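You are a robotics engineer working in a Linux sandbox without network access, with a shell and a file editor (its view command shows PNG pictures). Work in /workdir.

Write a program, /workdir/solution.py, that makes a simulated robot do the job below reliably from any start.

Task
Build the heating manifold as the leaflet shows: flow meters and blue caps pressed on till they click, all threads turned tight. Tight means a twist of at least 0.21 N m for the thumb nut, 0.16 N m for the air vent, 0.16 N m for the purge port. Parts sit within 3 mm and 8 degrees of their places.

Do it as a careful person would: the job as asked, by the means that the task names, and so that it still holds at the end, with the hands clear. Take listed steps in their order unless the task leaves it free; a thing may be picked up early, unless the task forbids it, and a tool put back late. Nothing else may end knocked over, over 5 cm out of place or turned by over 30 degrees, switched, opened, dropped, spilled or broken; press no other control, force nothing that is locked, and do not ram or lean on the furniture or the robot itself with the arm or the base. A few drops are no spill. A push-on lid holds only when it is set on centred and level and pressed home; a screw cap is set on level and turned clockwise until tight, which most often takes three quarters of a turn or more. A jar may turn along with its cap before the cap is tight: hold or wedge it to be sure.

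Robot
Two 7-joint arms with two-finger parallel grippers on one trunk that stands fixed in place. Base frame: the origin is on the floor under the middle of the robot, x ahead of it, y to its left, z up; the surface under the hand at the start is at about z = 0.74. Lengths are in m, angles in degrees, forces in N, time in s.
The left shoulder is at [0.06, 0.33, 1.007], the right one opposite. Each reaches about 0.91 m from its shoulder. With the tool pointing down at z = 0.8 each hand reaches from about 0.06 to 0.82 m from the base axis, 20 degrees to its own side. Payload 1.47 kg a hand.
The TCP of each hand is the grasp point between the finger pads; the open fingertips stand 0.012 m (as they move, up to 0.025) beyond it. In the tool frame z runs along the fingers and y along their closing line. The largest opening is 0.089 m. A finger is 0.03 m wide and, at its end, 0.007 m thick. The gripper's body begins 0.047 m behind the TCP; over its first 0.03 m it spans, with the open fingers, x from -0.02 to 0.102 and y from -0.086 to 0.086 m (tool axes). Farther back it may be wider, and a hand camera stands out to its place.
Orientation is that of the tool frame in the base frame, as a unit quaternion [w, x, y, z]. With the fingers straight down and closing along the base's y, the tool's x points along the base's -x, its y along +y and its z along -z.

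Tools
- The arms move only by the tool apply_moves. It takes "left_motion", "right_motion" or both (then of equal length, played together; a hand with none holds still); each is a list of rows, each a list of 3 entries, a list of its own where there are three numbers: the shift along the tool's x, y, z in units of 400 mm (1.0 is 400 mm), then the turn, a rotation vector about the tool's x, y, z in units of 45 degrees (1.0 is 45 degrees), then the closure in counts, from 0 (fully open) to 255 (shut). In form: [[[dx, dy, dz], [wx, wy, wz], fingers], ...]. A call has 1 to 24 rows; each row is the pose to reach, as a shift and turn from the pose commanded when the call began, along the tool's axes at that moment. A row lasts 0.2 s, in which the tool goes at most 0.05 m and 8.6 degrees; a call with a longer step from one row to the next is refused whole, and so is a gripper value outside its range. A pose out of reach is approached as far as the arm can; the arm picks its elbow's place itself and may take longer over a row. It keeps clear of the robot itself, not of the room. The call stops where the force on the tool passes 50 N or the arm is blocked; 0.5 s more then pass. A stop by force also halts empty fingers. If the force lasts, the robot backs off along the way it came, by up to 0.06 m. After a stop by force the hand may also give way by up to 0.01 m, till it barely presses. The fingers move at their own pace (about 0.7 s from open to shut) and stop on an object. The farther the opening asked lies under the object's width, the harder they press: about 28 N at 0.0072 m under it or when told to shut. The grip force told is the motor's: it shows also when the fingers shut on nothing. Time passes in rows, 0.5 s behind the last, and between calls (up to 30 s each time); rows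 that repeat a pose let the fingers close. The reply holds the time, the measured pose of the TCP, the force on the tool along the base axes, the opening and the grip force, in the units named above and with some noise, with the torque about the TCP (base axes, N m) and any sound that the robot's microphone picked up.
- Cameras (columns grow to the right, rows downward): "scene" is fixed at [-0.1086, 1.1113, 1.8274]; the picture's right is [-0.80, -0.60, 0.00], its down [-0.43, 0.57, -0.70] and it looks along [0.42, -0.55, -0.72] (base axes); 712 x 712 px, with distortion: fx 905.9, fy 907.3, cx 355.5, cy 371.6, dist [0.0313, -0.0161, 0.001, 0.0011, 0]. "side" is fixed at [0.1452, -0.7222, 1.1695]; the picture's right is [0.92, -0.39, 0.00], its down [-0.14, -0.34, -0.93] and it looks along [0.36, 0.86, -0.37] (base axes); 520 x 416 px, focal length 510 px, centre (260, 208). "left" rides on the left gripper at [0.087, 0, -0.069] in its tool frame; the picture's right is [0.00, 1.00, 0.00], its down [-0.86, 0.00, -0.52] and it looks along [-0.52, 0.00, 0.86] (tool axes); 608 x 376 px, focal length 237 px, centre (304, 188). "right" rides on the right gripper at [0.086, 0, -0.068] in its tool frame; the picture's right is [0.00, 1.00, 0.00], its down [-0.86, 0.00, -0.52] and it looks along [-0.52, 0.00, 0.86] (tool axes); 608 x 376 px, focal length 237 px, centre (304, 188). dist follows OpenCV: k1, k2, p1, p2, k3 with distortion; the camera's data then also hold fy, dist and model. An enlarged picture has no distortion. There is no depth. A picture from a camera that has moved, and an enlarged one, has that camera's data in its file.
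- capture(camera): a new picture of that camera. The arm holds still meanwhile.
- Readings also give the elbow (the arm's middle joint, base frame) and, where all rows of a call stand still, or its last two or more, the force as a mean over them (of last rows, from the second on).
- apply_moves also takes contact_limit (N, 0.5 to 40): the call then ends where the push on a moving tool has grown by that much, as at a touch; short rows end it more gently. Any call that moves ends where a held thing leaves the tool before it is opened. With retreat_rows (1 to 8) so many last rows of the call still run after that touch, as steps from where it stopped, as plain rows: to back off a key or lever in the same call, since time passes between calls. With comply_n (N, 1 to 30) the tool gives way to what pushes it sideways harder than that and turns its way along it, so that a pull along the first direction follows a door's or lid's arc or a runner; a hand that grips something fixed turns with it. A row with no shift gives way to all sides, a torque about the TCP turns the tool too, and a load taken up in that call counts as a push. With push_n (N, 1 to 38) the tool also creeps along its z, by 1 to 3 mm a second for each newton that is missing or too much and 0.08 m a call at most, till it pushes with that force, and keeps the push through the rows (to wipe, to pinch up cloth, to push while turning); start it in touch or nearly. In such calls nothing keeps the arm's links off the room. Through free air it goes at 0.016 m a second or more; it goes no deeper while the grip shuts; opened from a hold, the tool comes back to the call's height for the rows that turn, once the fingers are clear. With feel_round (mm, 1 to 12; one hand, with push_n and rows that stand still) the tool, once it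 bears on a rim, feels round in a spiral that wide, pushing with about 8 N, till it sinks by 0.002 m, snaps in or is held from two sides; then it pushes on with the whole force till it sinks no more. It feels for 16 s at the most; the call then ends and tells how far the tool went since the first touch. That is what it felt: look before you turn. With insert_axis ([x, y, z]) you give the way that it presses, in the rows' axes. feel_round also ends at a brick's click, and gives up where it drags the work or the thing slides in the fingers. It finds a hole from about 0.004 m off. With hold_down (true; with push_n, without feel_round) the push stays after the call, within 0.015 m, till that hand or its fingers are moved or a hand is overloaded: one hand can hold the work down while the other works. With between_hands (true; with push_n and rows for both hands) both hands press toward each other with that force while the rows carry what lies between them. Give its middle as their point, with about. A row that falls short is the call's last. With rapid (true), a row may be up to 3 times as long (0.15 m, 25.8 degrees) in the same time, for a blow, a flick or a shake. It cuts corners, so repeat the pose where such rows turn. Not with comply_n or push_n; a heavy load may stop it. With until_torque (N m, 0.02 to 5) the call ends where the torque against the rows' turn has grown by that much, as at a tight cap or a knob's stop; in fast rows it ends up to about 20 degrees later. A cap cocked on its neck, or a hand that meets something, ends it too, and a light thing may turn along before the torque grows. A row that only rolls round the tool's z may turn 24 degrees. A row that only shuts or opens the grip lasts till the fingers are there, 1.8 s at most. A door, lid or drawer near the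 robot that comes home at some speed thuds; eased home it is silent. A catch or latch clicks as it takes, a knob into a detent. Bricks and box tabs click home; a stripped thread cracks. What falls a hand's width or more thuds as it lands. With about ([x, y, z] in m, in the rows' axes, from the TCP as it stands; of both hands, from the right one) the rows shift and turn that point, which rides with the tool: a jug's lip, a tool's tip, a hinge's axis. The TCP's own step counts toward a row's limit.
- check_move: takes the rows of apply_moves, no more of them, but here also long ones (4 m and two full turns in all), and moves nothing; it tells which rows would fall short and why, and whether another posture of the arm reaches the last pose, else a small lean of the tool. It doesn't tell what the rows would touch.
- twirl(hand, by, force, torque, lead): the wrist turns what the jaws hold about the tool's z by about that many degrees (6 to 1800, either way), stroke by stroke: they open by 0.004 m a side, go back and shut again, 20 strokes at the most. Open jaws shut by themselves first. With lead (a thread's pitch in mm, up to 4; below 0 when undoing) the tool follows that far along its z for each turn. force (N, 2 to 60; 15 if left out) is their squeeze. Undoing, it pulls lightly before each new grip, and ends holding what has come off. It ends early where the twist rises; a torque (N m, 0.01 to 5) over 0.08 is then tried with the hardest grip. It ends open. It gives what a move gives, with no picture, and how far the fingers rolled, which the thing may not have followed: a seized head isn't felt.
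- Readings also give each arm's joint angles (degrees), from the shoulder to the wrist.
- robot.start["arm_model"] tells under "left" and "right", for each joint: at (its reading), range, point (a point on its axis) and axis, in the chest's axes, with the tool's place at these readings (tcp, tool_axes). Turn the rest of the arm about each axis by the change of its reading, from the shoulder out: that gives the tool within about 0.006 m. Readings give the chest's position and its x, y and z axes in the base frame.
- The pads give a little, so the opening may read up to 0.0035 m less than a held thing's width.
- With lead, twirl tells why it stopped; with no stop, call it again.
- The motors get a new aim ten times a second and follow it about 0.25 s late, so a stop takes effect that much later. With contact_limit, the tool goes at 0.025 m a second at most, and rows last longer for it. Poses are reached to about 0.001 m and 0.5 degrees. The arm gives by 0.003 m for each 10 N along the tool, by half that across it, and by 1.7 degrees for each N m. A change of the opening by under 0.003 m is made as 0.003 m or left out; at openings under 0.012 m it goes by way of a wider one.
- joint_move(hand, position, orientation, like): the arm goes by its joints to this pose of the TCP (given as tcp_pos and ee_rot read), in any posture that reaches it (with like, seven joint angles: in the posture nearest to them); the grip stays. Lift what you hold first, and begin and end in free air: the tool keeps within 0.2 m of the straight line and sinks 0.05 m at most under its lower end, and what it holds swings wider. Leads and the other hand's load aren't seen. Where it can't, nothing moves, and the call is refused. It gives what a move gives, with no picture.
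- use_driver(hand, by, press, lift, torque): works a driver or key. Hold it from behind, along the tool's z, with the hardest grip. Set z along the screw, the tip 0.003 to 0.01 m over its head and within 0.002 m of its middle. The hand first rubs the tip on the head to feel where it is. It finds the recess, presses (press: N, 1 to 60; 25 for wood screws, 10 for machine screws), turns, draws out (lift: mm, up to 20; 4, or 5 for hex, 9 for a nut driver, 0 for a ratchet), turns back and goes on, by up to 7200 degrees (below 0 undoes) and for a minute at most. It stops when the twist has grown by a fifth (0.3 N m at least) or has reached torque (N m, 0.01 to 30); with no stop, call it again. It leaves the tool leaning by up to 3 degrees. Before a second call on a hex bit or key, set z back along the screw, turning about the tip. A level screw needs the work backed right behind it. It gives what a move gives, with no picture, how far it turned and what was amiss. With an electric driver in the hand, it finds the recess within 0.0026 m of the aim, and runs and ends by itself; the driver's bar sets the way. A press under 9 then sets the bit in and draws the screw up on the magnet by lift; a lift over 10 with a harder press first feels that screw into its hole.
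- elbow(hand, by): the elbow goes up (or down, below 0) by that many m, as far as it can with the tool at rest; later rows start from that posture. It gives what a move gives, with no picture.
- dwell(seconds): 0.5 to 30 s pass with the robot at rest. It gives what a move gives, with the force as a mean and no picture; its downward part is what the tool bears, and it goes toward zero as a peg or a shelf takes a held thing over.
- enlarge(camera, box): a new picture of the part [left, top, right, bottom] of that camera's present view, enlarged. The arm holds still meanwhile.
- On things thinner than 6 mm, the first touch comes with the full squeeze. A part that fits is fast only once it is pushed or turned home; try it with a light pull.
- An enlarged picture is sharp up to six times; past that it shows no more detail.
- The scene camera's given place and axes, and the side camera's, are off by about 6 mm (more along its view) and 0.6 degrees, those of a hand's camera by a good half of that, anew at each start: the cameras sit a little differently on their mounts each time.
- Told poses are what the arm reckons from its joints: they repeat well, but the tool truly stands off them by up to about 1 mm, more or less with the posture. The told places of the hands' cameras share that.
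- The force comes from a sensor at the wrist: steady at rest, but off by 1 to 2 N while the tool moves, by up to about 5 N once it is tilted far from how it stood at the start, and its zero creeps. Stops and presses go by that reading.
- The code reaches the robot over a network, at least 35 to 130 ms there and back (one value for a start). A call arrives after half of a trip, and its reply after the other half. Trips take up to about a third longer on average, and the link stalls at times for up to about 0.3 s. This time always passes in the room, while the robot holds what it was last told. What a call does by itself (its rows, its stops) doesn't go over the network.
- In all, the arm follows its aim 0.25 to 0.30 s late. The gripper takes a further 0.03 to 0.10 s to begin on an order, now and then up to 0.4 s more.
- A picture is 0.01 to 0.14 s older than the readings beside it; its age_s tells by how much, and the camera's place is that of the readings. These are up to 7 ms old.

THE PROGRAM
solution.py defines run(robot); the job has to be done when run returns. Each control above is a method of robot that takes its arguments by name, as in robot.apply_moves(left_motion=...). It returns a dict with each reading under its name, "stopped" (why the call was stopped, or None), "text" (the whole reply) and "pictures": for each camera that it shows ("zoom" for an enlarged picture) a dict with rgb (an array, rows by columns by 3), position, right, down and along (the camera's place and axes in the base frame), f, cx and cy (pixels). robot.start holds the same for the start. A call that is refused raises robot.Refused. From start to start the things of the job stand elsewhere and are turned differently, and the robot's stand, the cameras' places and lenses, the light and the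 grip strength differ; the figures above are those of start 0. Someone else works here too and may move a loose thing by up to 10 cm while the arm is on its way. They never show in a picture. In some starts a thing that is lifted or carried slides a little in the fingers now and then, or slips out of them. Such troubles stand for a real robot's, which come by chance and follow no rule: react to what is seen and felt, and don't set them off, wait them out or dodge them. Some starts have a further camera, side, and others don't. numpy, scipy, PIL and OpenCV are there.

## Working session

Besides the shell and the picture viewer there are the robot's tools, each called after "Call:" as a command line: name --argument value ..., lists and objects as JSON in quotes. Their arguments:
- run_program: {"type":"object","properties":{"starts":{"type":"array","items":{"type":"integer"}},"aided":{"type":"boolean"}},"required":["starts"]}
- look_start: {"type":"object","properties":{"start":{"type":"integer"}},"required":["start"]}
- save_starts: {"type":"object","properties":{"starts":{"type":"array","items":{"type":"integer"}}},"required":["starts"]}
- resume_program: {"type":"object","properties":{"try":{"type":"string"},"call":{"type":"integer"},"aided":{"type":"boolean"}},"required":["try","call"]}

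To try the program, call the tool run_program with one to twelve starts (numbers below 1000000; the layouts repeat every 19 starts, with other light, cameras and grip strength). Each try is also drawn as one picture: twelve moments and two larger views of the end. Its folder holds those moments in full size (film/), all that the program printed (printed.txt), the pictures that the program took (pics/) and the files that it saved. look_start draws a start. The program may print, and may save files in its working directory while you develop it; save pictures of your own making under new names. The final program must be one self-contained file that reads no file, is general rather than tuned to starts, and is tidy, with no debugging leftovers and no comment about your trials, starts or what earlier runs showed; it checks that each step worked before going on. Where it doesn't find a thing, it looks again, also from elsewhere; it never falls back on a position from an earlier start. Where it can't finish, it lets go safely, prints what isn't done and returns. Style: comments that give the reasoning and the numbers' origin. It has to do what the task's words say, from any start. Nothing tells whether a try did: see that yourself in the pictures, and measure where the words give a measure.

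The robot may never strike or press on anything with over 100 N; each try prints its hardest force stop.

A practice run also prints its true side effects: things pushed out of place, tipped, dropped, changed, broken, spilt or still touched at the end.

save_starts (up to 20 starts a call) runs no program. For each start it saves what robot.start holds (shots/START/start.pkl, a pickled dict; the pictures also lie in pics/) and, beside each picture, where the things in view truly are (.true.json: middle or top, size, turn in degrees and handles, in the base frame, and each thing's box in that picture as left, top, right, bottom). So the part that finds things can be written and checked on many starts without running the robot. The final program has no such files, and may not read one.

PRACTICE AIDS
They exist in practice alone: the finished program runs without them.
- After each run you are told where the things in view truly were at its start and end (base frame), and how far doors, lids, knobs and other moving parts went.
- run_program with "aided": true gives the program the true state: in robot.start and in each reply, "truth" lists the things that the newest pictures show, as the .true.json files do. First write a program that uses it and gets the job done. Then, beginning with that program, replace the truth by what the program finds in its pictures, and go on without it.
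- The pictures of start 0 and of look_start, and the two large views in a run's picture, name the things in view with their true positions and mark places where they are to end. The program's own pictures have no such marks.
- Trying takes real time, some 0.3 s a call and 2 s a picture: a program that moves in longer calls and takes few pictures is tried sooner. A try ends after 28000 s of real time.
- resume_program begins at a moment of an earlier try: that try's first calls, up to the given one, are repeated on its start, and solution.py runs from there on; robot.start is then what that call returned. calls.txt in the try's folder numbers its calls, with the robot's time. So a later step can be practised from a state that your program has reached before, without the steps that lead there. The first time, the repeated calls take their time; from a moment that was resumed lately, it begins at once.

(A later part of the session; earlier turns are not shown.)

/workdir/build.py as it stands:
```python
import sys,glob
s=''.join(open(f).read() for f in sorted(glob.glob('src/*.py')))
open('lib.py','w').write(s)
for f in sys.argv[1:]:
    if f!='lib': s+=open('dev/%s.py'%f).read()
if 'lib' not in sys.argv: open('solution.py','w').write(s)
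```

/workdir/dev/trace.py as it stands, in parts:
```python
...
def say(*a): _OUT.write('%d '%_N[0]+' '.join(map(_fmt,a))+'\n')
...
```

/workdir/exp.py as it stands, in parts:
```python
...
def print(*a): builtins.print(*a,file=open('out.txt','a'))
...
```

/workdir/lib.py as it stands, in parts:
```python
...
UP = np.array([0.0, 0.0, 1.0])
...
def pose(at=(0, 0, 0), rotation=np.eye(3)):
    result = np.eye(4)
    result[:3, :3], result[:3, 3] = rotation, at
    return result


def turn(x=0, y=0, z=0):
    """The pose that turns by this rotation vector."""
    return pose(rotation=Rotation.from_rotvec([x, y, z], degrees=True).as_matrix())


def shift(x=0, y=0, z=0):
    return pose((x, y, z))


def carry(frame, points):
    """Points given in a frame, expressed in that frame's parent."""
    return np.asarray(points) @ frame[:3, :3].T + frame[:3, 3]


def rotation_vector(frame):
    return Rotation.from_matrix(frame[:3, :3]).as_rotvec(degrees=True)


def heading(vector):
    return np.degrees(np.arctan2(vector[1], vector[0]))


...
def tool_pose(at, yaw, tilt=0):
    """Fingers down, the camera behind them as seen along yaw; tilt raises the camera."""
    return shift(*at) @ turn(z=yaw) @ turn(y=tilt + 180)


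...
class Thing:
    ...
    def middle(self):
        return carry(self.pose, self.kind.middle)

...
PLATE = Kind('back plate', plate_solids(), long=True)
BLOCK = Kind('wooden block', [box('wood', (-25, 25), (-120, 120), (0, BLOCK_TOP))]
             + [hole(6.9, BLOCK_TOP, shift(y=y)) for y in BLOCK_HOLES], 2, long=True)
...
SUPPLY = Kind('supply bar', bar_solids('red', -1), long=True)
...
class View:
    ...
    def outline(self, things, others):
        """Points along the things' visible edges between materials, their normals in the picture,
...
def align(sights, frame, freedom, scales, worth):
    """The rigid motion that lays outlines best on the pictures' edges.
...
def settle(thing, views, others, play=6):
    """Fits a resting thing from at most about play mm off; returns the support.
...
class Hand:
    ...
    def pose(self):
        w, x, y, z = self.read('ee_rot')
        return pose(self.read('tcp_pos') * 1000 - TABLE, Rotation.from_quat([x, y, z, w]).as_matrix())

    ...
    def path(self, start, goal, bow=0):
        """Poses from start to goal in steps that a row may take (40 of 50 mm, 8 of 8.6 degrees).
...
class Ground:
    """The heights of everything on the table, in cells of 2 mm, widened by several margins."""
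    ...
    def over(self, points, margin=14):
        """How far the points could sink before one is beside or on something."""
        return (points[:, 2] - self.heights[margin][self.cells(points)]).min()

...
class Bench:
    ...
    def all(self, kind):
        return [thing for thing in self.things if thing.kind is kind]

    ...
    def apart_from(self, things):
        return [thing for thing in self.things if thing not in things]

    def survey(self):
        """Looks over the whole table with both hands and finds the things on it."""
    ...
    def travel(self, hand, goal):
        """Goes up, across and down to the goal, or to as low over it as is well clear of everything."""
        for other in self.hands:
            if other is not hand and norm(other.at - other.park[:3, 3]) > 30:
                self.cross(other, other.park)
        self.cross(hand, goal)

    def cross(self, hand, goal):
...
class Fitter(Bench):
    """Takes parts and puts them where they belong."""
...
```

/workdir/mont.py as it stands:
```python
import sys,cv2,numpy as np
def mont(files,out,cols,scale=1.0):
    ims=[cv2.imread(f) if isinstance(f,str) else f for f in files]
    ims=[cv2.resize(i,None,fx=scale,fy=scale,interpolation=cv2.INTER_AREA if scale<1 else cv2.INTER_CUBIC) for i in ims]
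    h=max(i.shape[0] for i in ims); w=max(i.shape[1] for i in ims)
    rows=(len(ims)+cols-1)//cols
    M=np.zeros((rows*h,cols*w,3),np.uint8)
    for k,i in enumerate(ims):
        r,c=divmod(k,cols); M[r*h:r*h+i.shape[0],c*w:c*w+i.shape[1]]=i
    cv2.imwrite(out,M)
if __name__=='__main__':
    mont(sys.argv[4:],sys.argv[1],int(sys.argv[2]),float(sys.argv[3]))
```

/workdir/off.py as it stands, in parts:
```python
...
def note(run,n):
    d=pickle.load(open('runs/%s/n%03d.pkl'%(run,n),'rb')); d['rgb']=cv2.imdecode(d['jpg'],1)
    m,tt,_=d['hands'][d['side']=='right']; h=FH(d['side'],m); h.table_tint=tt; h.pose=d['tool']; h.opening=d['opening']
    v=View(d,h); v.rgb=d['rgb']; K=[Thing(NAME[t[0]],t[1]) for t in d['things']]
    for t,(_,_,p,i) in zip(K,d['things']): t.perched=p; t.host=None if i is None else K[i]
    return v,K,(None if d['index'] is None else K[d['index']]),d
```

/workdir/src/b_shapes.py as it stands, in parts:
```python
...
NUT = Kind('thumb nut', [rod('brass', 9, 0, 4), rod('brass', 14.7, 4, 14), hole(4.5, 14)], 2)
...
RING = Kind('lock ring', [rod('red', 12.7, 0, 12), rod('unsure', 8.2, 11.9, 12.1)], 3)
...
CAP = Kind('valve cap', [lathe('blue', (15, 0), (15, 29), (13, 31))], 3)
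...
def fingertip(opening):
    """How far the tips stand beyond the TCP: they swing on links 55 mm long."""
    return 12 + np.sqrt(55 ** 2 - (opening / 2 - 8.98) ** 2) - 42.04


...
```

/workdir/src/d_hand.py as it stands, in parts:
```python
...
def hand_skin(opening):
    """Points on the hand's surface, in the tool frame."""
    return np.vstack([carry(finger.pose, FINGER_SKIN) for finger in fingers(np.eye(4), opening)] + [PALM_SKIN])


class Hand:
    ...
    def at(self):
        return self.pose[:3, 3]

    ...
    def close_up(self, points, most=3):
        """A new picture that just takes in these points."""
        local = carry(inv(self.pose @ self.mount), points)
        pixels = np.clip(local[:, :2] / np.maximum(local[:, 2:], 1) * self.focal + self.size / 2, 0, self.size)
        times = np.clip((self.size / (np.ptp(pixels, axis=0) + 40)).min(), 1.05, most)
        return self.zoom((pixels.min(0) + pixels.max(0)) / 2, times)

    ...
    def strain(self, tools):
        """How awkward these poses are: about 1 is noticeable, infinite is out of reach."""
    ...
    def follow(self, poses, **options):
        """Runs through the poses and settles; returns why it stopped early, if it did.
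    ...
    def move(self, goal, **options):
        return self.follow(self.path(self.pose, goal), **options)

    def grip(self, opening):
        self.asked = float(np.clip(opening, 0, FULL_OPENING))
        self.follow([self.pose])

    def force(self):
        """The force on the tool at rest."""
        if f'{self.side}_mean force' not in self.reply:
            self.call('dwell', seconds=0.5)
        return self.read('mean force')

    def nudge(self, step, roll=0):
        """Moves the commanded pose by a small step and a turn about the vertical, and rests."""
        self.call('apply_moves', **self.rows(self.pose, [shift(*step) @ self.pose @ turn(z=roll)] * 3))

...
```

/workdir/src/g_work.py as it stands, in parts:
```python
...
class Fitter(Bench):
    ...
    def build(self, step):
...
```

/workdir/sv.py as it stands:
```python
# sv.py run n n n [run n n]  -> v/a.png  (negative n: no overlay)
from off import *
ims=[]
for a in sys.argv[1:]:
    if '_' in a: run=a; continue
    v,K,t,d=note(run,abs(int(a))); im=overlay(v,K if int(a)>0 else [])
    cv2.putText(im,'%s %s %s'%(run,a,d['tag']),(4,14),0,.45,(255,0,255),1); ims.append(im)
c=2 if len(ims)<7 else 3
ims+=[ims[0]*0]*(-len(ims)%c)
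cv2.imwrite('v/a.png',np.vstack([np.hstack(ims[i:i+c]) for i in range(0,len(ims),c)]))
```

Call:
run_program --starts '[0,1,3,4]'

```text
start 0: the program ran to its end; ended at 844 s after 332 calls; force stops 0; side effects: mf ring is still touched; picture: runs/021_start0/film.png
truly, at the start (base frame, m): back plate middle [0.452, 0.273, 0.777], turned -90.0 degrees; supply bar middle [0.451, 0.473, 0.764], turned 0.0 degrees; return bar middle [0.49, 0.0, 0.764], turned -1.0 degrees; clamp strap middle [0.322, 0.348, 0.745], turned -7.0 degrees; clamp strap middle [0.312, 0.21, 0.745], turned -9.0 degrees; lock ring middle [0.297, 0.681, 0.746], turned 53.0 degrees; valve insert middle [0.298, -0.233, 0.754], turned 32.0 degrees; lock ring middle [0.33, 0.738, 0.746], turned 57.0 degrees; valve insert middle [0.317, 0.072, 0.754], turned 54.0 degrees; lock ring middle [0.491, 0.655, 0.746], turned -175.0 degrees; valve insert middle [0.421, 0.087, 0.754], turned 44.0 degrees; thumb nut middle [0.607, 0.14, 0.747], turned 133.0 degrees; thumb nut middle [0.673, -0.105, 0.747], turned 84.0 degrees; flow meter middle [0.672, 0.62, 0.749], turned 134.0 degrees; valve cap middle [0.464, -0.289, 0.756], turned 177.0 degrees; flow meter middle [0.369, 0.663, 0.749], turned -164.0 degrees
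truly, at the end (base frame, m): back plate middle [0.452, 0.273, 0.777], turned -90.0 degrees; supply bar middle [0.402, 0.282, 0.778], turned -90.0 degrees; return bar middle [0.502, 0.281, 0.778], turned -90.0 degrees; clamp strap middle [0.451, 0.15, 0.793], turned -91.0 degrees; clamp strap middle [0.454, 0.395, 0.793], turned 89.0 degrees; lock ring middle [0.297, 0.681, 0.746], turned 53.0 degrees; valve insert middle [0.298, -0.233, 0.754], turned 32.0 degrees; lock ring middle [0.412, 0.355, 0.856], turned -4.0 degrees; valve insert middle [0.317, 0.072, 0.754], turned 54.0 degrees; lock ring middle [0.491, 0.655, 0.746], turned -175.0 degrees; valve insert middle [0.421, 0.087, 0.754], turned 44.0 degrees; thumb nut middle [0.453, 0.395, 0.805], turned 134.0 degrees; thumb nut middle [0.451, 0.151, 0.805], turned 87.0 degrees; flow meter middle [0.411, 0.353, 0.819], turned 56.0 degrees; valve cap middle [0.464, -0.289, 0.756], turned 177.0 degrees; flow meter middle [0.41, 0.303, 0.819], turned 23.0 degrees

start 1: the program ran to its end; ended at 869 s after 381 calls; force stops 0; side effects: mf insert is still touched; picture: runs/021_start1/film.png
truly, at the start (base frame, m): back plate middle [0.404, 0.171, 0.777], turned -94.0 degrees; supply bar middle [0.456, 0.397, 0.764], turned 0.0 degrees; return bar middle [0.398, -0.053, 0.764], turned 4.0 degrees; clamp strap middle [0.245, 0.327, 0.745], turned 167.0 degrees; clamp strap middle [0.254, 0.145, 0.745], turned -14.0 degrees; lock ring middle [0.632, 0.629, 0.746], turned -114.0 degrees; valve insert middle [0.506, -0.222, 0.754], turned 6.0 degrees; lock ring middle [0.232, 0.464, 0.746], turned -172.0 degrees; valve insert middle [0.595, 0.101, 0.754], turned -151.0 degrees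; lock ring middle [0.399, 0.595, 0.746], turned -47.0 degrees; valve insert middle [0.262, -0.206, 0.754], turned 130.0 degrees; thumb nut middle [0.567, 0.181, 0.747], turned 62.0 degrees; thumb nut middle [0.565, 0.293, 0.747], turned -155.0 degrees; flow meter middle [0.646, 0.488, 0.749], turned -140.0 degrees; valve cap middle [0.579, -0.139, 0.756], turned -165.0 degrees; flow meter middle [0.285, 0.634, 0.749], turned -85.0 degrees
truly, at the end (base frame, m): back plate middle [0.404, 0.171, 0.777], turned -94.0 degrees; supply bar middle [0.355, 0.182, 0.778], turned -94.0 degrees; return bar middle [0.454, 0.175, 0.778], turned -95.0 degrees; clamp strap middle [0.395, 0.048, 0.793], turned 86.0 degrees; clamp strap middle [0.413, 0.292, 0.793], turned 86.0 degrees; lock ring middle [0.368, 0.252, 0.816], turned -161.0 degrees; valve insert middle [0.506, -0.222, 0.754], turned 6.0 degrees; lock ring middle [0.361, 0.153, 0.816], turned 123.0 degrees; valve insert middle [0.452, 0.246, 0.813], turned -109.0 degrees; lock ring middle [0.364, 0.203, 0.816], turned -172.0 degrees; valve insert middle [0.262, -0.206, 0.754], turned 130.0 degrees; thumb nut middle [0.413, 0.292, 0.805], turned 5.0 degrees; thumb nut middle [0.394, 0.049, 0.805], turned 149.0 degrees; flow meter middle [0.364, 0.203, 0.819], turned 2.0 degrees; valve cap middle [0.579, -0.139, 0.756], turned -165.0 degrees; flow meter middle [0.368, 0.253, 0.819], turned -14.0 degrees

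start 3: the program ran to its end; ended at 951 s after 365 calls; force stops 0; side effects: mf meter is still touched; picture: runs/021_start3/film.png
truly, at the start (base frame, m): back plate middle [0.415, 0.145, 0.777], turned -90.0 degrees; supply bar middle [0.442, 0.366, 0.764], turned 2.0 degrees; return bar middle [0.401, -0.082, 0.764], turned 0.0 degrees; clamp strap middle [0.592, 0.23, 0.745], turned -158.0 degrees; clamp strap middle [0.272, 0.012, 0.745], turned -130.0 degrees; lock ring middle [0.379, 0.579, 0.746], turned -151.0 degrees; valve insert middle [0.29, -0.365, 0.754], turned -82.0 degrees; lock ring middle [0.287, 0.297, 0.746], turned -123.0 degrees; valve insert middle [0.539, 0.038, 0.754], turned 165.0 degrees; lock ring middle [0.228, 0.393, 0.746], turned 173.0 degrees; valve insert middle [0.585, -0.16, 0.754], turned -10.0 degrees; thumb nut middle [0.584, 0.525, 0.747], turned 88.0 degrees; thumb nut middle [0.599, -0.02, 0.747], turned -33.0 degrees; flow meter middle [0.24, 0.159, 0.749], turned -73.0 degrees; valve cap middle [0.565, -0.264, 0.756], turned 135.0 degrees; flow meter middle [0.322, 0.659, 0.749], turned -132.0 degrees
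truly, at the end (base frame, m): back plate middle [0.414, 0.145, 0.777], turned -90.0 degrees; supply bar middle [0.364, 0.154, 0.778], turned -90.0 degrees; return bar middle [0.464, 0.154, 0.778], turned -90.0 degrees; clamp strap middle [0.413, 0.023, 0.793], turned -90.0 degrees; clamp strap middle [0.416, 0.267, 0.793], turned -90.0 degrees; lock ring middle [0.379, 0.579, 0.746], turned -151.0 degrees; valve insert middle [0.29, -0.365, 0.754], turned -82.0 degrees; lock ring middle [0.287, 0.297, 0.746], turned -123.0 degrees; valve insert middle [0.539, 0.038, 0.754], turned 165.0 degrees; lock ring middle [0.228, 0.393, 0.746], turned 173.0 degrees; valve insert middle [0.585, -0.16, 0.754], turned -10.0 degrees; thumb nut middle [0.415, 0.267, 0.805], turned 31.0 degrees; thumb nut middle [0.414, 0.023, 0.805], turned -56.0 degrees; flow meter middle [0.372, 0.225, 0.819], turned 73.0 degrees; valve cap middle [0.565, -0.264, 0.756], turned 135.0 degrees; flow meter middle [0.372, 0.175, 0.819], turned 55.0 degrees

start 4: the program ran to its end; ended at 882 s after 369 calls; force stops 0; side effects: mf insert is still touched; picture: runs/021_start4/film.png
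truly, at the start (base frame, m): back plate middle [0.515, 0.195, 0.777], turned -90.0 degrees; supply bar middle [0.483, 0.408, 0.764], turned -4.0 degrees; return bar middle [0.549, -0.035, 0.764], turned -2.0 degrees; clamp strap middle [0.361, 0.287, 0.745], turned 35.0 degrees; clamp strap middle [0.395, 0.078, 0.745], turned 5.0 degrees; lock ring middle [0.548, 0.622, 0.746], turned 109.0 degrees; valve insert middle [0.358, -0.073, 0.754], turned -151.0 degrees; lock ring middle [0.419, 0.588, 0.746], turned 59.0 degrees; valve insert middle [0.472, -0.213, 0.754], turned 68.0 degrees; lock ring middle [0.571, 0.711, 0.746], turned -33.0 degrees; valve insert middle [0.694, 0.153, 0.754], turned 53.0 degrees; thumb nut middle [0.646, 0.52, 0.747], turned 9.0 degrees; thumb nut middle [0.657, 0.205, 0.747], turned -76.0 degrees; flow meter middle [0.321, 0.54, 0.749], turned 123.0 degrees; valve cap middle [0.669, -0.111, 0.756], turned -41.0 degrees; flow meter middle [0.577, 0.477, 0.749], turned -6.0 degrees
truly, at the end (base frame, m): back plate middle [0.515, 0.195, 0.777], turned -90.0 degrees; supply bar middle [0.466, 0.203, 0.778], turned -90.0 degrees; return bar middle [0.565, 0.204, 0.778], turned -90.0 degrees; clamp strap middle [0.516, 0.317, 0.793], turned 90.0 degrees; clamp strap middle [0.516, 0.072, 0.793], turned 90.0 degrees; lock ring middle [0.473, 0.274, 0.816], turned 65.0 degrees; valve insert middle [0.558, 0.275, 0.81], turned -92.0 degrees; lock ring middle [0.473, 0.174, 0.816], turned -62.0 degrees; valve insert middle [0.472, -0.213, 0.754], turned 68.0 degrees; lock ring middle [0.473, 0.224, 0.816], turned -107.0 degrees; valve insert middle [0.694, 0.153, 0.754], turned 53.0 degrees; thumb nut middle [0.515, 0.317, 0.805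], turned -33.0 degrees; thumb nut middle [0.515, 0.073, 0.805], turned -102.0 degrees; flow meter middle [0.473, 0.224, 0.819], turned -99.0 degrees; valve cap middle [0.669, -0.111, 0.756], turned -41.0 degrees; flow meter middle [0.473, 0.174, 0.819], turned 48.0 degrees
```

```bash
cd /workdir
for k in 0 1; do echo == $k; grep -v -E "^ +(~|File|try|fitter|self|raise)" runs/021_start$k/out.txt | cut -c1-170 | tail -n +28; done
```

```text
== 0
138 inspect nut n020 0.76 0.82 (0.58 0.93) [-0.   0.1  0.3]
138 plan nut right [ 673.  -103.9    7. ] 4.01 back plate [0, 0]
143 look nut n021 n022 0.83 0.80 2.00 [-0.3 -0.6 -0. ]
150 line nut n023 0.86 0.81 [-0.6 -0.  -0.1] [0. 0. 0.] [ 0.6 -0.3 -0. ]
153 down nut 8.25 [-0.2  0.3] [-0.6  1.  -0. ] 29.30
154 twirl nut [0.9 0.6 4.2] 900.00 None
156 twirl nut [1.1 0.5 2.8] 1800.00 None
158 twirl nut [1.1 1.5 0.3] 2175.00 the twist at the wrist rose to the torque asked for
162 inspect nut n024 0.80 0.84 (0.64 0.93) [-0.1  0.2 -0.6]
162 plan meter left [672.6 618.    9.6] 11.90 wooden block [45, -49]
167 look meter n025 n026 0.80 0.84 2.00 [-0.8  0.8 -0. ]
175 line meter n027 0.74 0.85 [-1.4 -0.   0.3] [-0.  -0.3  0.1] [ 1.6 -1.  -0. ]
178 down meter 0.10 [ 0.1 -0.2] [-0.1 -0.8 -0.3] 14.80
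182 inspect meter n028 0.84 0.84 (0.62 0.91) [ 0.  -0.1  0. ]
182 plan meter left [524.5 580.   34.3] 4.00 supply bar [0, 0]
185 look meter n029 n030 0.83 0.45 2.00 [ 0.  -0.7 -0. ]
192 line meter n031 0.69 0.81 [-0.5  0.  -0.3] [0.  0.3 0. ] [ 0.2 -0.2  0.4]
195 down meter 2.19 [0.5 0.5] [ 0.1 -0.7  0.3] 14.80
196 press meter [410.6 353.   98. ] [0. 0. 0.] 
197 press meter [410.4 352.7  96.9] [-1.1 -0.   3.3] 
198 press meter [410.4 352.6  96.8] [-2.9  1.3  9.5] 
199 press meter [410.3 352.7  96.7] [-3.8  0.1 13.7] 
200   heard snap
200 press meter [410.  353.1  95.8] [-4.1 -0.4 17.8] snap
204 inspect meter n032 0.80 0.84 (0.54 0.99) [-0.2  0.2 -0.3]
204 plan meter left [369.9 661.9   9.6] 16.21 wooden block [45, -49]
208 look meter n033 n034 0.83 0.87 2.00 [-0.8 -0.6 -0. ]
215 line meter n035 0.79 0.79 [ 0.  -0.1  0.4] [0.  0.1 0. ] [-0.7  0.2  0.5]
218 down meter 0.46 [-0.9 -0.6] [-0.1 -0.9 -0.4] 14.80
222 inspect meter n036 0.79 0.71 (0.50 0.84) [-0.1 -0.1 -3.2]
222 plan meter left [403.9 579.   31.2] 4.00 supply bar [0, 0]
225 look meter n037 n038 0.86 0.48 1.93 [-1.7 -1.   0. ]
234 line meter n039 0.61 0.80 [-0.3 -0.   0.1] [-0.1 -0.4  0. ] [ 0.1 -0.8 -0.8]
237 down meter 0.24 [-0.5 -0.3] [-0.1 -0.   0.1] 14.80
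238 press meter [409.  302.7  97.6] [0. 0. 0.] 
239 press meter [409.4 303.   97. ] [-0.8  0.4  3.1] 
240 press meter [409.5 303.   96.8] [-4.5  0.  10.9] 
241 press meter [409.3 303.   96.7] [-3.7  0.  14.2] 
242   heard snap
242 press meter [409.1 302.9  95.6] [-4.7  0.6 19.1] snap
246 inspect meter n040 0.80 0.85 (0.53 1.00) [-0.2 -0.  -0.1]
246 plan meter left [474.1 532.7   9.6] 21.47 wooden block [-35, 59]
249 look meter n041 n042 0.82 0.82 2.00 [-1.8  2.2 -0. ]
257 line meter n043 0.86 0.82 [-1.2  0.1 -0.3] [-0.1  0.4 -0.2] [-0.5 -0.9 -0. ]
260 down meter -0.72 [-0.2  0.5] [-0.1 -0.5 -1. ] 14.80
264 inspect meter n044 0.83 0.87 (0.57 1.00) [ 0.3  0.  -1.7]
264 plan meter left [464.8 579.6  32.6] 4.02 supply bar [0, 0]
267 look meter n045 n046 0.87 0.40 1.97 [-1.7 -0.8 -0. ]
274 line meter n047 0.61 0.81 [0.4 0.  0.8] [-0.  -0.9 -0. ] [-0.2  0.2 -0.3]
277 down meter 9.58 [0.5 0.7] [-0.  -0.5 -1.3] 14.80
281 down meter 10.28 [1.5 0. ] [-0.2 -0.4 -1.6] 14.80
285 down meter -0.62 [-1.3 -0.4] [0.5 0.1 0.2] 14.80
286 press meter [407.6 252.8  97.7] [0. 0. 0.] 
287 press meter [407.9 252.7  96.8] [-1.1  0.1  3.1] 
288 press meter [408.  252.6  96.6] [-3.2  2.2 10.2] 
289   heard snap
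289 press meter [407.9 253.   95.6] [-3.8  1.5 14.6] snap
293 inspect meter n048 0.80 0.83 (0.53 1.00) [-0.2  0.1 -0.3]
293 plan ring left [331.1 736.8   6. ] 4.40 supply bar [0, 0]
296 look ring n049 n050 0.80 0.89 2.00 [-0.4  0.6  0. ]
304 line ring n051 0.81 0.80 [-0.8 -0.  -0.2] [ 0.  -0.1 -0. ] [-0.3  0.   0.1]
307 down ring 35.34 [0.3 0.1] [ 0.3 -0.5 -1.2] 25.80
311 down ring 35.34 [ 1.7 -0. ] [ 0.1 -0.4 -1.4] 25.80
315 down ring 34.04 [-1.1 -0. ] [ 2.8 -0.1 -2. ] 25.80
319 down ring 35.54 [3.6 0.2] [ 0.3 -0.5 -1.1] 25.80
323 down ring 38.64 [-2.3  0.2] [ 1.4  0.  -0.8] 25.80
327 down ring 34.04 [ 0.1 -0.8] [ 1.5  1.6 -1.6] 25.80
331 down ring 35.04 [0.5 1.4] [ 0.7 -1.3 -0.9] 25.80
332 Traceback (most recent call last):
<run_path>.Trouble: the lock ring does not go in

332 end, cpu 76.77
== 1
142 inspect nut n020 0.80 0.87 (0.77 0.93) [ 0.2  0.1 -0.3]
142 plan nut left [565.1 293.2   7. ] 4.01 back plate [0, 0]
145 look nut n021 n022 0.86 0.90 2.00 [-0.3  0.1 -0. ]
152 line nut n023 0.87 0.77 [-0.6  0.   0. ] [-0.  0. -0.] [-2.2 -1.4  0.3]
155 down nut 7.96 [0.1 0.6] [-0.1  0.1  0.2] 29.50
156 twirl nut [-0.3 -0.2  5.7] 900.00 None
158 twirl nut [0.  0.1 2.3] 1800.00 None
160 twirl nut [-0.4  0.2  2. ] 2131.00 the twist at the wrist rose to the torque asked for
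164 inspect nut n024 0.78 0.86 (0.62 0.94) [-0.1  0.6  0.6]
164 plan meter left [284.7 632.6   9.6] 14.70 wooden block [45, -49]
168 look meter n025 n026 0.84 0.85 2.00 [ 0.1  0.8 -0. ]
175 line meter n027 0.73 0.87 [-1.   0.   0.2] [-0.  -0.2  0. ] [ 0.2 -0.9  0.3]
178 down meter 0.34 [0.5 0.1] [-0.4 -0.1  0.2] 14.80
182 inspect meter n028 0.80 0.75 (0.33 0.83) [-0.1  0.  -3.4]
182 plan meter left [353.8 529.4  31.6] 4.00 supply bar [0, 0]
185 look meter n029 n030 0.88 0.49 1.92 [-0.7 -0.9  0. ]
192 line meter n031 0.78 0.84 [-0.4  0.  -0.2] [-0.1  0.1 -0. ] [-0.9  1.7  0. ]
195 down meter 10.41 [0.2 0.3] [-0.1  0.2 -0.6] 14.80
199 down meter 11.31 [ 1.2 -0.3] [-0.3  0.4 -0.3] 14.80
203 down meter 1.21 [-1.1  0.5] [ 0.  -0.   0.9] 14.80
204 press meter [365.4 253.   97.6] [0. 0. 0.] 
205 press meter [366.  252.8  96.6] [-0.5  0.   2.9] 
206 press meter [366.3 252.9  96.5] [-2.6 -0.4  9.6] 
207 press meter [366.2 252.8  96.5] [-4.1  1.6 14.6] 
208 press meter [366.1 252.8  96.4] [-4.8  2.6 20.9] 
209 press meter [366.  252.9  96.3] [-4.3  0.1 24. ] 
210   heard snap
210 press meter [365.4 252.9  95. ] [-4.7  1.  28. ] snap
214 inspect meter n032 0.83 0.87 (0.55 1.00) [-0.2  0.  -0.1]
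214 plan meter left [645.3 487.4   9.6] 15.33 wooden block [45, -49]
217 look meter n033 n034 0.84 0.87 2.00 [ 0.6  0.5 -0. ]
225 line meter n035 0.78 0.84 [-1.6  0.1 -0. ] [-0.1 -0.3  0. ] [-0.3  0.5  0.3]
228 down meter 0.23 [ 0.2 -0.1] [-0.6  0.2  0.3] 14.80
232 inspect meter n036 0.84 0.86 (0.53 0.90) [-0.1 -0.1  0.2]
232 plan meter left [474.4 528.7  35.2] 4.00 supply bar [0, 0]
235 look meter n037 n038 0.86 0.50 2.00 [-0.1  0.1 -0. ]
243 line meter n039 0.78 0.84 [-0.3  0.1  0.3] [-0.1  0.1 -0. ] [-0.1 -0.7 -0.4]
246 down meter 10.00 [0.1 0.1] [-0.4  0.1 -0.4] 14.80
250 down meter 10.60 [ 0.6 -0.2] [-0.7  0.3 -0.1] 14.80
254 down meter 1.10 [-0.3  0.1] [-0.3 -0.2  0.7] 14.80
255 press meter [362.9 203.4  98.1] [0. 0. 0.] 
256 press meter [363.1 203.3  97.2] [-0.4  0.2  3.1] 
257 press meter [363.2 203.2  97.1] [-2.5 -0.1  9.7] 
258 press meter [363.2 203.1  97.1] [-3.1  2.4 14.3] 
259 press meter [363.  203.2  97. ] [-3.6  1.2 20.1] 
260 press meter [363.2 203.1  96.9] [-5.3  1.6 24.9] 
261   heard snap
261 press meter [362.6 203.3  95.7] [-4.6  2.  27.9] snap
265 inspect meter n040 0.84 0.85 (0.55 0.99) [-0.2 -0.  -0.4]
265 plan meter left [433.1 470.4   9.6] 16.09 wooden block [-35, 59]
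268 look meter n041 n042 0.85 0.84 2.00 [-0.1  1.1 -0. ]
275 line meter n043 0.89 0.77 [-0.8  0.  -0.2] [-0.   0.4 -0. ] [-1.  -0.6 -0.6]
278 down meter -0.03 [0.4 0.7] [-0.5  0.3  0.4] 14.80
282 inspect meter n044 0.82 0.87 (0.69 0.99) [ 0.3  0.2 -2.8]
282 plan meter left [475.  530.2  31.3] 4.00 supply bar [0, 0]
285 look meter n045 n046 0.88 0.49 1.94 [-2.  -1.1  0. ]
292 line meter n047 0.81 0.83 [0.2 0.  0.2] [-0.   0.1 -0. ] [-0.2 -0.3 -0.3]
295 down meter 9.72 [ 0.2 -0.5] [-0.5  0.1  0.2] 14.80
299 down meter 10.02 [ 0.5 -0.4] [-0.6 -0.   0. ] 14.80
303 down meter -0.18 [-1.3 -0.1] [-0.2  0.1  0.5] 14.80
304 press meter [357.9 154.   97.2] [0. 0. 0.] 
305 press meter [358.3 153.6  96.1] [-0.8  0.6  3.9] 
306 press meter [358.4 153.7  96. ] [-2.7  1.   9.9] 
307 press meter [358.3 153.8  96. ] [-2.1  2.  13.6] 
308 press meter [358.4 153.8  95.9] [-5.1  3.9 21.3] 
309 press meter [358.3 153.9  95.8] [-4.6  2.4 24.3] 
310   heard snap
310 press meter [358.  154.3  95.1] [-4.7  0.8 27.9] snap
314 inspect meter n048 0.84 0.86 (0.56 1.00) [-0.2  0.1 -0.6]
314 plan ring left [631.  627.9   6. ] 4.40 supply bar [0, 0]
317 look ring n049 n050 0.84 0.90 2.00 [ 0.5  0.8 -0. ]
324 line ring n051 0.84 0.83 [-0.4  0.1  0.4] [-0.  0.  0.] [-0.3  0.5  0.3]
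327 down ring 0.82 [ 0.3 -0.7] [-0.3  0.1  0.1] 25.60
331 inspect ring n052 0.82 0.86 (0.86 0.82) [-0.1 -0.2  0.3]
331 plan ring left [398.4 593.5   6. ] 4.58 supply bar [0, 0]
334 look ring n053 n054 0.85 0.90 2.00 [ 0.1  0.3 -0. ]
342 line ring n055 0.84 0.83 [-0.2 -0.1  0.4] [ 0.   0.1 -0. ] [-0.6 -0.6  0.2]
345 down ring 0.99 [-0.1  0.4] [-0.2 -0.   0.2] 26.00
349 inspect ring n056 0.84 0.69 (0.37 0.82) [  0.2   0.1 -11.9]
349 plan ring left [232.6 462.4   6. ] 5.87 supply bar [0, 0]
352 look ring n057 n058 0.86 0.90 2.00 [-0.4  0.5 -0. ]
359 line ring n059 0.85 0.82 [-0.3 -0.   0.3] [-0.  0. -0.] [-0.  -0.  -0.2]
362 down ring 0.54 [0.3 0.1] [-0.   0.3  0.3] 25.60
366 inspect ring n060 0.81 0.85 (0.83 0.83) [ 0.2  0.2 -0.4]
366 plan insert left [594.9 100.9  14. ] 4.11 return bar [0, 0]
369 look insert n061 n062 0.87 0.85 2.00 [ 0.1  0.7 -0. ]
376 line insert n063 0.86 0.80 [-0.2  0.1 -0. ] [0.  0.1 0. ] [-1.3  1.6  0. ]
379 down insert 10.15 [ 1.  -0.1] [ 0.8 -0.2 -2.9] 18.80
380 press insert [451.3 246.5  97.8] [0. 0. 0.] snap
381 **self.rows(self.pose, [shift(*step) @ self.pose @ turn(z=roll)] * 3))
    _N[0]+=1; r=getattr(s.r,name)(**k)
Refused: row 1 steps farther than a row can; nothing moved

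381 end, cpu 35.47
```

```bash
cd /workdir && for k in 3 4; do echo == $k; grep -v -E "^ +(~|File|try|fitter|self|raise)" runs/021_start$k/out.txt | grep -E "down|line|Trou|Refu|SHORT|stopp|plan (meter|ring|ins)" | cut -c1-150; done; python3 sv.py 021_start0 51 47 46 021_start1 31 56 28
```

```text
== 3
58 line bar n003 0.81 0.85 [-0.6  0.1  0.1] [-0.  -0.   0.1] [-0.1  0.8 -0.2]
61 down bar -0.11 [ 0.2 -0. ] [ 0.8  0.2 -5.9] 32.00
75 line bar n007 0.79 0.83 [-0.3 -0.   0.2] [ 0.1  0.1 -0.1] [-0.1 -0.1  0.2]
78 down bar -0.02 [-0.2  0.3] [-0.2  0.1 -5.8] 32.00
92 line strap n011 0.84 0.79 [-0.6  0.   0.1] [0.  0.3 0. ] [-0.8  1.2  0. ]
95 down strap 0.10 [1.1 0. ] [0.1 0.  0.3] 20.00
109 line strap n015 0.83 0.78 [-0.7 -0.   0. ] [ 0.   0.2 -0. ] [ 0.5 -0.7 -0.1]
112 down strap 26.19 [ 0.6 -0.6] [ 0.   0.3 -0.8] 20.00
116 down strap 25.38 [1.1 0.2] [-0.2  0.8 -0.4] 20.00
120 down strap -0.12 [-0.8  0.3] [0.5 0.7 0.1] 20.00
134 line nut n019 0.86 0.82 [-0.3  0.   0.3] [-0.   0.2  0. ] [-0.5  0.8  0. ]
137 down nut 7.95 [ 0.3 -0.3] [ 0.1  0.5 -0.1] 29.10
156 line nut n023 0.87 0.78 [-0.7 -0.  -0.1] [ 0. -0.  0.] [-1.  -1.9 -0. ]
159 down nut 10.52 [-0.9  0.7] [-2.5  1.2 -0.6] 29.10
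163 down nut 16.03 [ 0.  -1.2] [-0.1 -0.  -0.6] 29.10
167 down nut 8.12 [-1.2  0.6] [-1.4 -0.4  0.3] 29.10
176 plan meter left [239.8 159.8   9.6] 15.08 wooden block [-35, 59]
186 line meter n027 0.87 0.77 [-0.9  0.1  0.2] [-0.   1.5 -0. ] [-0.3  0.6 -0.1]
189 down meter -1.02 [ 0.  -0.6] [-0.1 -0.1 -0. ] 14.70
193 plan meter left [474.4 479.   33.3] 4.00 supply bar [0, 0]
205 line meter n031 0.78 0.85 [-0.8  0.  -0.3] [0.1 0.2 0. ] [-0.8  1.6  0. ]
208 down meter -0.13 [-0.5  0.2] [-1.4  0.  -0.9] 14.70
221 plan meter left [322.9 658.8   9.6] 18.12 None [0, 0]
233 line meter n035 0.84 1 [-1.1  0.   0.3] [-0.   0.6 -0. ] [0. 0. 0.]
236 down meter -0.76 [-0.6 -0. ] [0.1 0.2 0.2] 14.70
240 plan meter right [279.7 160.3   8.5] 21.06 None [0, 0]
253 line meter n039 0.85 1 [-0.2 -0.  -0. ] [ 0.1 -0.  -0.1] [0. 0. 0.]
256 down meter -0.20 [ 0.6 -0.2] [-0.1 -0.5 -0. ] 58.40
260 plan meter right [280.2  10.1   8.3] 19.19 None [0, 0]
270 line meter n043 0.85 1 [-0.2 -0.  -0.1] [ 0. -0. -0.] [0. 0. 0.]
273 down meter -0.59 [-0.6 -0.5] [ 0.  -0.5 -0.1] 58.40
277 plan meter right [279.9   9.9   9.1] 12.77 wooden block [45, -49]
287 line meter n047 0.76 0.88 [-0.4  0.1  0.4] [-0.  0.  0.] [-0.3  0.   0.1]
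290 down meter -0.16 [0.3 0.2] [-0.1 -0.1 -0.3] 14.70
294 plan meter right [ 294.4 -189.5   31.9] 4.00 supply bar [0, 0]
304 line meter n051 0.87 0.85 [-0.5 -0.  -0.2] [-0.   0.2  0. ] [-0.6  0.5 -0.5]
307 down meter 0.98 [ 0.2 -0.2] [-0.6 -1.   0.3] 14.70
319 plan meter left [523.7 433.    9.6] 21.40 None [-20, -20]
333 line meter n055 0.86 1 [-0.6 -0.1  0.2] [-0.  -0.1 -0. ] [0. 0. 0.]
336 down meter 0.17 [ 0.2 -0. ] [-0.  -0.6  0.2] 58.40
340 plan meter left [529.9 309.7   9.3] 12.65 wooden block [45, -49]
352 line meter n059 0.82 0.84 [-0.2 -0.   0.4] [ 0. -0. -0.] [-0.7 -0.5 -0.3]
355 down meter 0.42 [ 0.2 -0.3] [ 0.1 -0.3  0.2] 14.70
359 plan meter left [474.1 479.4  30.2] 4.00 supply bar [0, 0]
<run_path>.Trouble: the fingers shut to 22 mm on the flow meter
== 4
58 line bar n003 0.81 0.82 [-0.4  0.  -0.2] [-0.1  0.2  0. ] [ 0.1  0.2 -0.6]
61 down bar -0.53 [-0.1  0.7] [-0.1 -0.1 -5.4] 31.90
75 line bar n007 0.79 0.81 [-0.4 -0.1 -0.1] [ 0.  -0.2 -0. ] [0.  0.2 0.4]
78 down bar 0.09 [-0.3  0.9] [ 0.2 -0.2 -5.4] 31.90
92 line strap n011 0.84 0.79 [-0.5 -0.1 -0. ] [0.  0.1 0.1] [-0.6  1.5  0.2]
95 down strap 0.03 [ 1.1 -0.1] [ 0.2  0.1 -0. ] 19.90
109 line strap n015 0.84 0.79 [-0.7 -0.   0. ] [ 0.   0.2 -0.1] [-0.6 -1.2 -0.3]
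112 down strap 0.04 [0.4 0.1] [-0.2  0.3  0.1] 19.90
126 line nut n019 0.86 0.81 [-0.1  0.   0.1] [-0.   0.1  0. ] [-0.5  0.6  0.1]
129 down nut 7.61 [0.3 0.1] [ 0.3  0.3 -0.1] 29.70
148 line nut n023 0.86 0.79 [-0.5  0.  -0.1] [ 0.   0.1 -0. ] [-1.3 -1.4  0.2]
151 down nut 7.92 [-0.2  0.7] [ 0.1  0.1 -0.5] 28.80
160 plan meter left [419.9 661.6   9.6] 12.27 wooden block [45, -49]
172 line meter n027 0.68 0.87 [-0.6  0.   0.3] [-0.  -0.1  0. ] [-0.7 -0.3  0.5]
175 down meter -0.04 [-0.6  0.5] [-0.7  0.6 -0.4] 14.80
179 plan meter left [394.  529.8  31.8] 4.00 supply bar [0, 0]
189 line meter n031 0.87 0.84 [-0.9  0.  -0.1] [ 0. -0.  0.] [-0.5  1.7 -0.1]
192 down meter 10.14 [ 0.2 -0.4] [-0.8  1.  -0.7] 14.80
196 down meter 11.44 [ 0.8 -0.5] [-0.5  0.9 -0.9] 14.80
200 down meter 1.34 [-0.8 -0.1] [-0.3  0.7  0.5] 14.80
211 plan meter left [321.7 538.9   9.6] 14.69 wooden block [-35, 59]
222 line meter n035 0.89 0.82 [-1.   0.1 -0. ] [-0.   0.9  0. ] [-0.9  0.2 -0.1]
225 down meter -1.13 [0.  0.2] [-0.3  0.3 -0. ] 14.80
229 plan meter left [454.  529.5  31.7] 4.00 supply bar [0, 0]
239 line meter n039 0.86 0.84 [-0.1 -0.  -0.2] [-0.   0.5  0. ] [ 0.4 -0.1 -0.3]
242 down meter 9.62 [-0.2  0.1] [-1.   0.7 -0.9] 14.80
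246 down meter 10.82 [ 1.8 -0.5] [-0.3  0.7 -0.5] 14.80
250 down meter 0.22 [-1.2  0.4] [-0.3  0.7 -0. ] 14.80
259 plan meter left [577.1 476.6   9.6] 19.93 wooden block [-35, 59]
270 line meter n043 0.88 0.75 [-1.   0.1 -0.1] [-0.1  0.6 -0.1] [-0.2 -0.4 -0.4]
273 down meter 0.36 [1.  0.2] [-0.3  0.8 -0.6] 14.80
277 plan meter left [575.2 529.8  32.2] 4.04 supply bar [0, 0]
288 line meter n047 0.86 0.83 [-1.4  0.  -0.4] [-0.   0.1  0. ] [-0.6 -0.3 -0.2]
291 down meter 0.22 [0.  0.5] [-0.5  0.9 -0.1] 14.80
300 plan ring left [549.  621.9   6.1] 4.40 supply bar [0, 0]
310 line ring n051 0.86 0.83 [-0.4  0.   0.3] [-0.  0.  0.] [-0.2  0.6  0.3]
313 down ring 0.57 [ 0.2 -0.2] [-0.5  0.8 -0.4] 25.20
317 plan ring left [571.5 710.8   6.1] 4.48 supply bar [0, 0]
327 line ring n055 0.83 0.83 [-0.3 -0.1  0.1] [ 0. -0.  0.] [-0.4 -0.7 -0.1]
330 down ring 0.59 [-0.2 -0.5] [-0.6  0.8 -0.6] 26.00
334 plan ring left [419.9 587.8   6.1] 4.65 supply bar [0, 0]
346 line ring n059 0.85 0.82 [-0.2 -0.   0.3] [0. 0. 0.] [ 0.1  0.1 -0.2]
349 down ring 0.25 [-0.3 -0.5] [-0.6  1.  -0.4] 26.00
353 plan insert left [358.  -72.2  14. ] 4.01 return bar [0, 0]
364 line insert n063 0.86 0.79 [-0.3 -0.  -0.1] [-0.   0.1  0. ] [-1.4  1.2 -0.3]
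367 down insert 6.78 [ 1.2 -0.1] [ 1.5  0.7 -5.3] 18.80
Refused: row 1 steps farther than a row can; nothing moved
```

View /workdir/v/a.png

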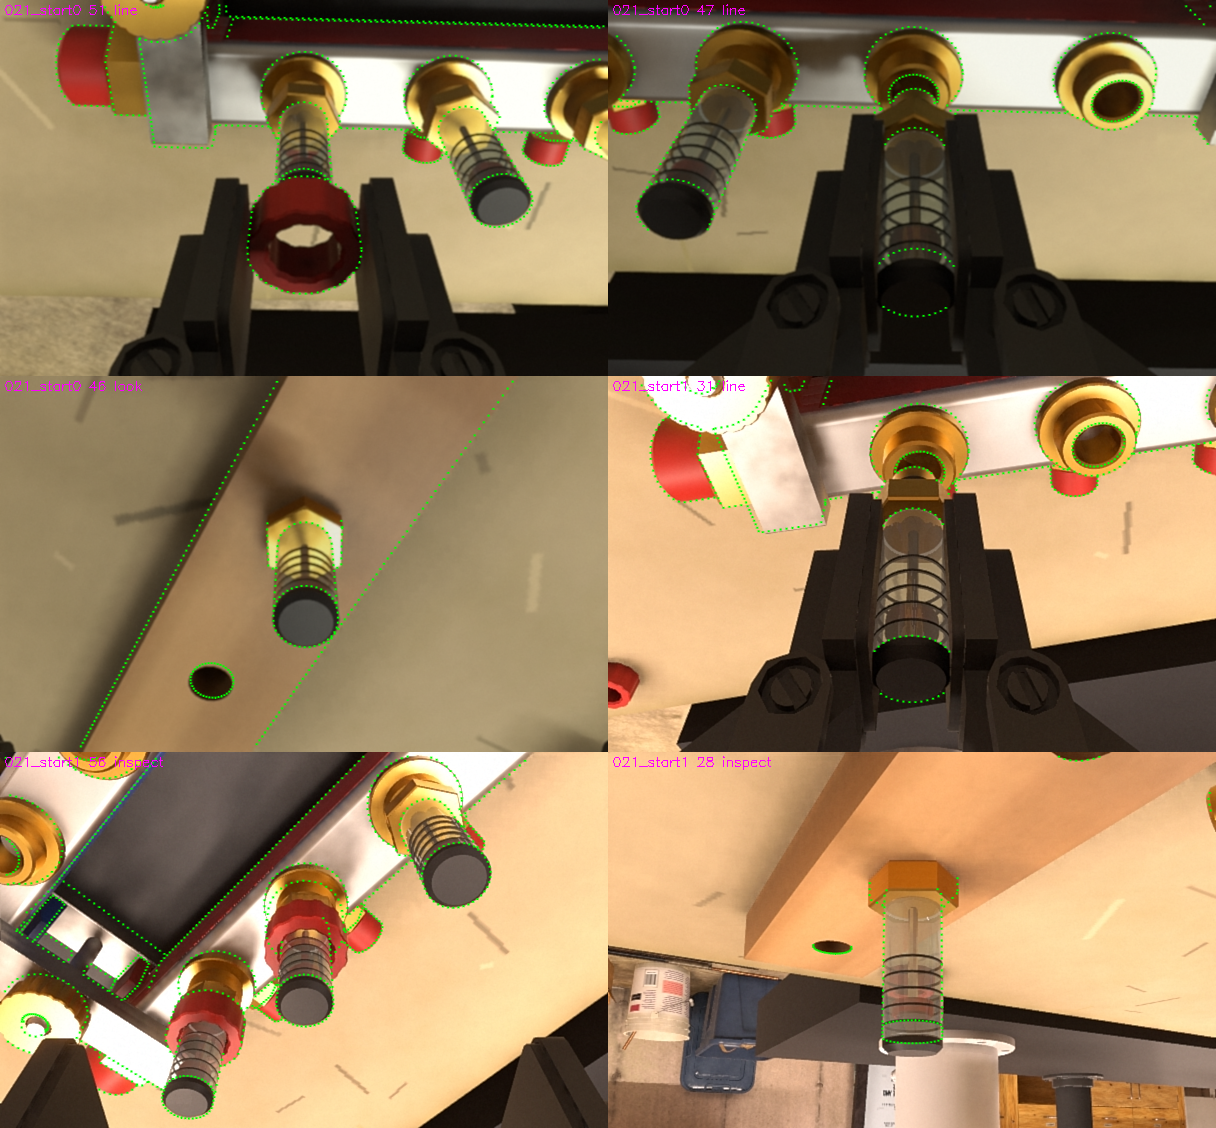

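```bash
cd /workdir && cat > t25.py <<'E'
from off import *
import lib
def grp(K,h): return [h]+[r for t in K if t.host is h for r in grp(K,t)]
def one(run):
    rows=[]; ref=None
    for n in range(17,200):
        if not os.path.exists('runs/%s/n%03d.pkl'%(run,n)): break
        v,K,t,d=note(run,n)
        if d['tag'] not in('line','inspect') or v.hand.side!='left': continue
        G=[b for b in K if b.kind is SUPPLY]; b=G[0]
        P=[p for p in K if p.kind is PLATE][0]
        if not (t.host and t.host.kind is not BLOCK or d['tag']=='line' and norm((t.middle-b.middle)[:2])<140 and t.middle[2]>55): continue
        if ref is None: ref=b.pose.copy(); ref[2,3]=32; ref=shift(*ref[:3,3])@turn(z=heading(ref[:3,0]))
        pts=v.outline(G,[o for o in K if o is not b]+v.fingers)[0]
        if len(pts)<150: continue
        c=pts.mean(0); others=[o for o in K if o is not b]+v.fingers; start=b.pose
        m,s=align(lambda m:[(v,[Thing(SUPPLY,m@start)],others)],shift(*c),(3,3,3,1,1,1),(2,1,.5,.3),np.inf)
        E=m@start@inv(ref); R=v.tool[:3,:3]
        rows.append((carry(E,c)-c,R,carry(inv(v.tool),c),R.T@rotation_vector(E),c-ref[:3,3],n,d['tag'],s))
    A=[];y=[]
    for e,R,q,w,c,*_ in rows:
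        A.append(np.c_[np.eye(3)[:,:2],np.radians(np.cross(UP,c)),R]); y.append(e)
    x=np.linalg.lstsq(np.vstack(A+[np.eye(6)*.01]),np.r_[np.concatenate(y),np.zeros(6)],rcond=None)[0]
    print(run,'bar',x[:3],'tool bias',x[3:],'rot',np.mean([r[3] for r in rows],0))
    if len(sys.argv)<3:
      for (e,R,q,w,c,n,tag,s),a in zip(rows,A): print('  ',n,tag[:4],'yaw %4.0f'%heading(R[:,0]),'q',q.round(),'e',R.T@(e-a[:,:3]@x[:3]),'w',w,round(s,2))
for r in sys.argv[1:]: one(r)
E
python3 t25.py 021_start1; python3 t25.py 021_start0 021_start3 021_start4
```

```text
021_start1 bar [ 0.7   0.55 -0.1 ] tool bias [-0.76  0.17  0.64] rot [0.14 0.48 0.02]
   19 line yaw   -3 q [-40.  57.  73.] e [-1.51  0.94  1.3 ] w [-0.23  0.61 -0.13] 0.78
   20 insp yaw  105 q [-38. -63.  94.] e [-0.76  0.05  0.16] w [ 0.11  0.03 -0.06] 0.75
   24 insp yaw -173 q [30. 48. 91.] e [-0.49  0.44  0.79] w [1.85 1.33 0.58] 0.76
   31 line yaw  -14 q [-3. 20. 65.] e [-0.56  0.35  0.83] w [-0.32  0.83 -0.27] 0.8
   32 insp yaw  -14 q [10. 28. 95.] e [-0.64  0.41  0.61] w [-0.4   0.48 -0.1 ] 0.76
   39 line yaw  -28 q [-3. -1. 69.] e [-0.56 -0.18  0.2 ] w [ 0.12  0.47 -0.17] 0.78
   40 insp yaw  -28 q [ 3.  2. 94.] e [-0.57  0.11  0.55] w [-0.03  0.32  0.09] 0.77
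   47 line yaw  -31 q [-13. -27.  73.] e [-0.97 -0.13  0.4 ] w [0.47 0.53 0.06] 0.77
   48 insp yaw  -31 q [ -2. -15.  94.] e [-0.74 -0.03  0.45] w [0.44 0.16 0.26] 0.78
   51 line yaw  -18 q [  0.  14. 101.] e [-0.9   0.15  0.87] w [-0.43  0.68 -0.23] 0.74
   52 insp yaw  -18 q [  9.  30. 114.] e [-0.64  0.51  0.77] w [-0.41  0.6  -0.12] 0.75
   55 line yaw  -50 q [-21. -15. 101.] e [-0.74  0.1   0.94] w [-0.19  0.49 -0.05] 0.77
   56 insp yaw  -50 q [-10.  -4. 108.] e [-0.8   0.06  0.82] w [ 0.05  0.4  -0.  ] 0.77
   59 line yaw  -36 q [-15. -22. 101.] e [-0.71 -0.12  0.39] w [0.54 0.12 0.26] 0.77
   60 insp yaw  -35 q [ -7. -12. 109.] e [-0.76 -0.12  0.51] w [0.54 0.19 0.18] 0.77
021_start0 bar [ 3.41 -2.02  0.9 ] tool bias [-2.26 -2.78  0.34] rot [-0.17  1.01 -0.26]
021_start3 bar [ 0.53 -1.27 -0.64] tool bias [-1.99 -0.88  1.57] rot [-0.55  0.3  -0.04]
021_start4 bar [ 1.57 -0.43  0.15] tool bias [-1.14 -0.4   0.45] rot [-0.    0.37 -0.07]
```

```bash
cd /workdir && cat > dev/bias.py <<'E'

def _run(robot):
    B=Fitter(robot); B.survey()
    for hand in B.hands:
        c=[]
        for t in B.all(NUT)+B.all(RING)+B.all(CAP):
            G=Ground(B.apart_from([t])); az=heading(t.middle-hand.shoulder); r=norm((t.middle-hand.shoulder)[:2])
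            tools=[tool_pose((*t.middle[:2],t.kind.high[2]+28),az+180+a) for a in (-135,-45,45,135)]
            if np.isfinite(hand.strain(np.array(tools))).all() and min(G.over(carry(T,hand_skin(60))) for T in tools)>5: c.append((abs(r-430)+100*(t.kind is CAP),t,az))
        if not c: continue
        _,t,az=min(c,key=lambda a:a[0]); p0=t.pose.copy(); hand.asked=60
        for k,a in enumerate((-135,-45,45,135)):
            for z in (28,80,170)[::1 if k%2 else -1]:
                T=tool_pose((*p0[:2,3],t.kind.high[2]+z),az+180+a)
                if z!=28 or k%2==0:
                    if norm(rotation_vector(T@inv(hand.pose)))>10: B.travel(hand,T)
                elif norm(rotation_vector(T@inv(hand.pose)))>10: B.travel(hand,T)
                hand.move(T); hand.move(T); v=hand.close_up(t.corners,4); t.pose=p0; s=settle(t,[v],B.things,3)
                B.note('bias',t,[v],z,a,s,hand.pose[:3,:3].T@(t.pose-p0)[:3,3])
        t.pose=p0
        B.travel(hand,tool_pose((*p0[:2,3],t.kind.high[2]+60),az+180)); hand.grip(0)
        for k in range(2):
            T=tool_pose((*p0[:2,3]+(0,0),t.kind.high[2]+fingertip(0)),az+180); hand.move(shift(z=3)@T)
            hand.follow([shift(z=3-.5*i)@T for i in range(1,16)],contact_limit=3); f0=hand.force()
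            L=[]
            for j in range(3): hand.nudge(-UP); L.append((hand.at[2]-T[2,3],hand.force()[2]-f0[2]))
            say('touch',hand.side,t.kind.name,*L)
        hand.move(shift(z=60)@T); hand.grip(89)
E
python3 build.py trace bias
```

```text
(no output)
```

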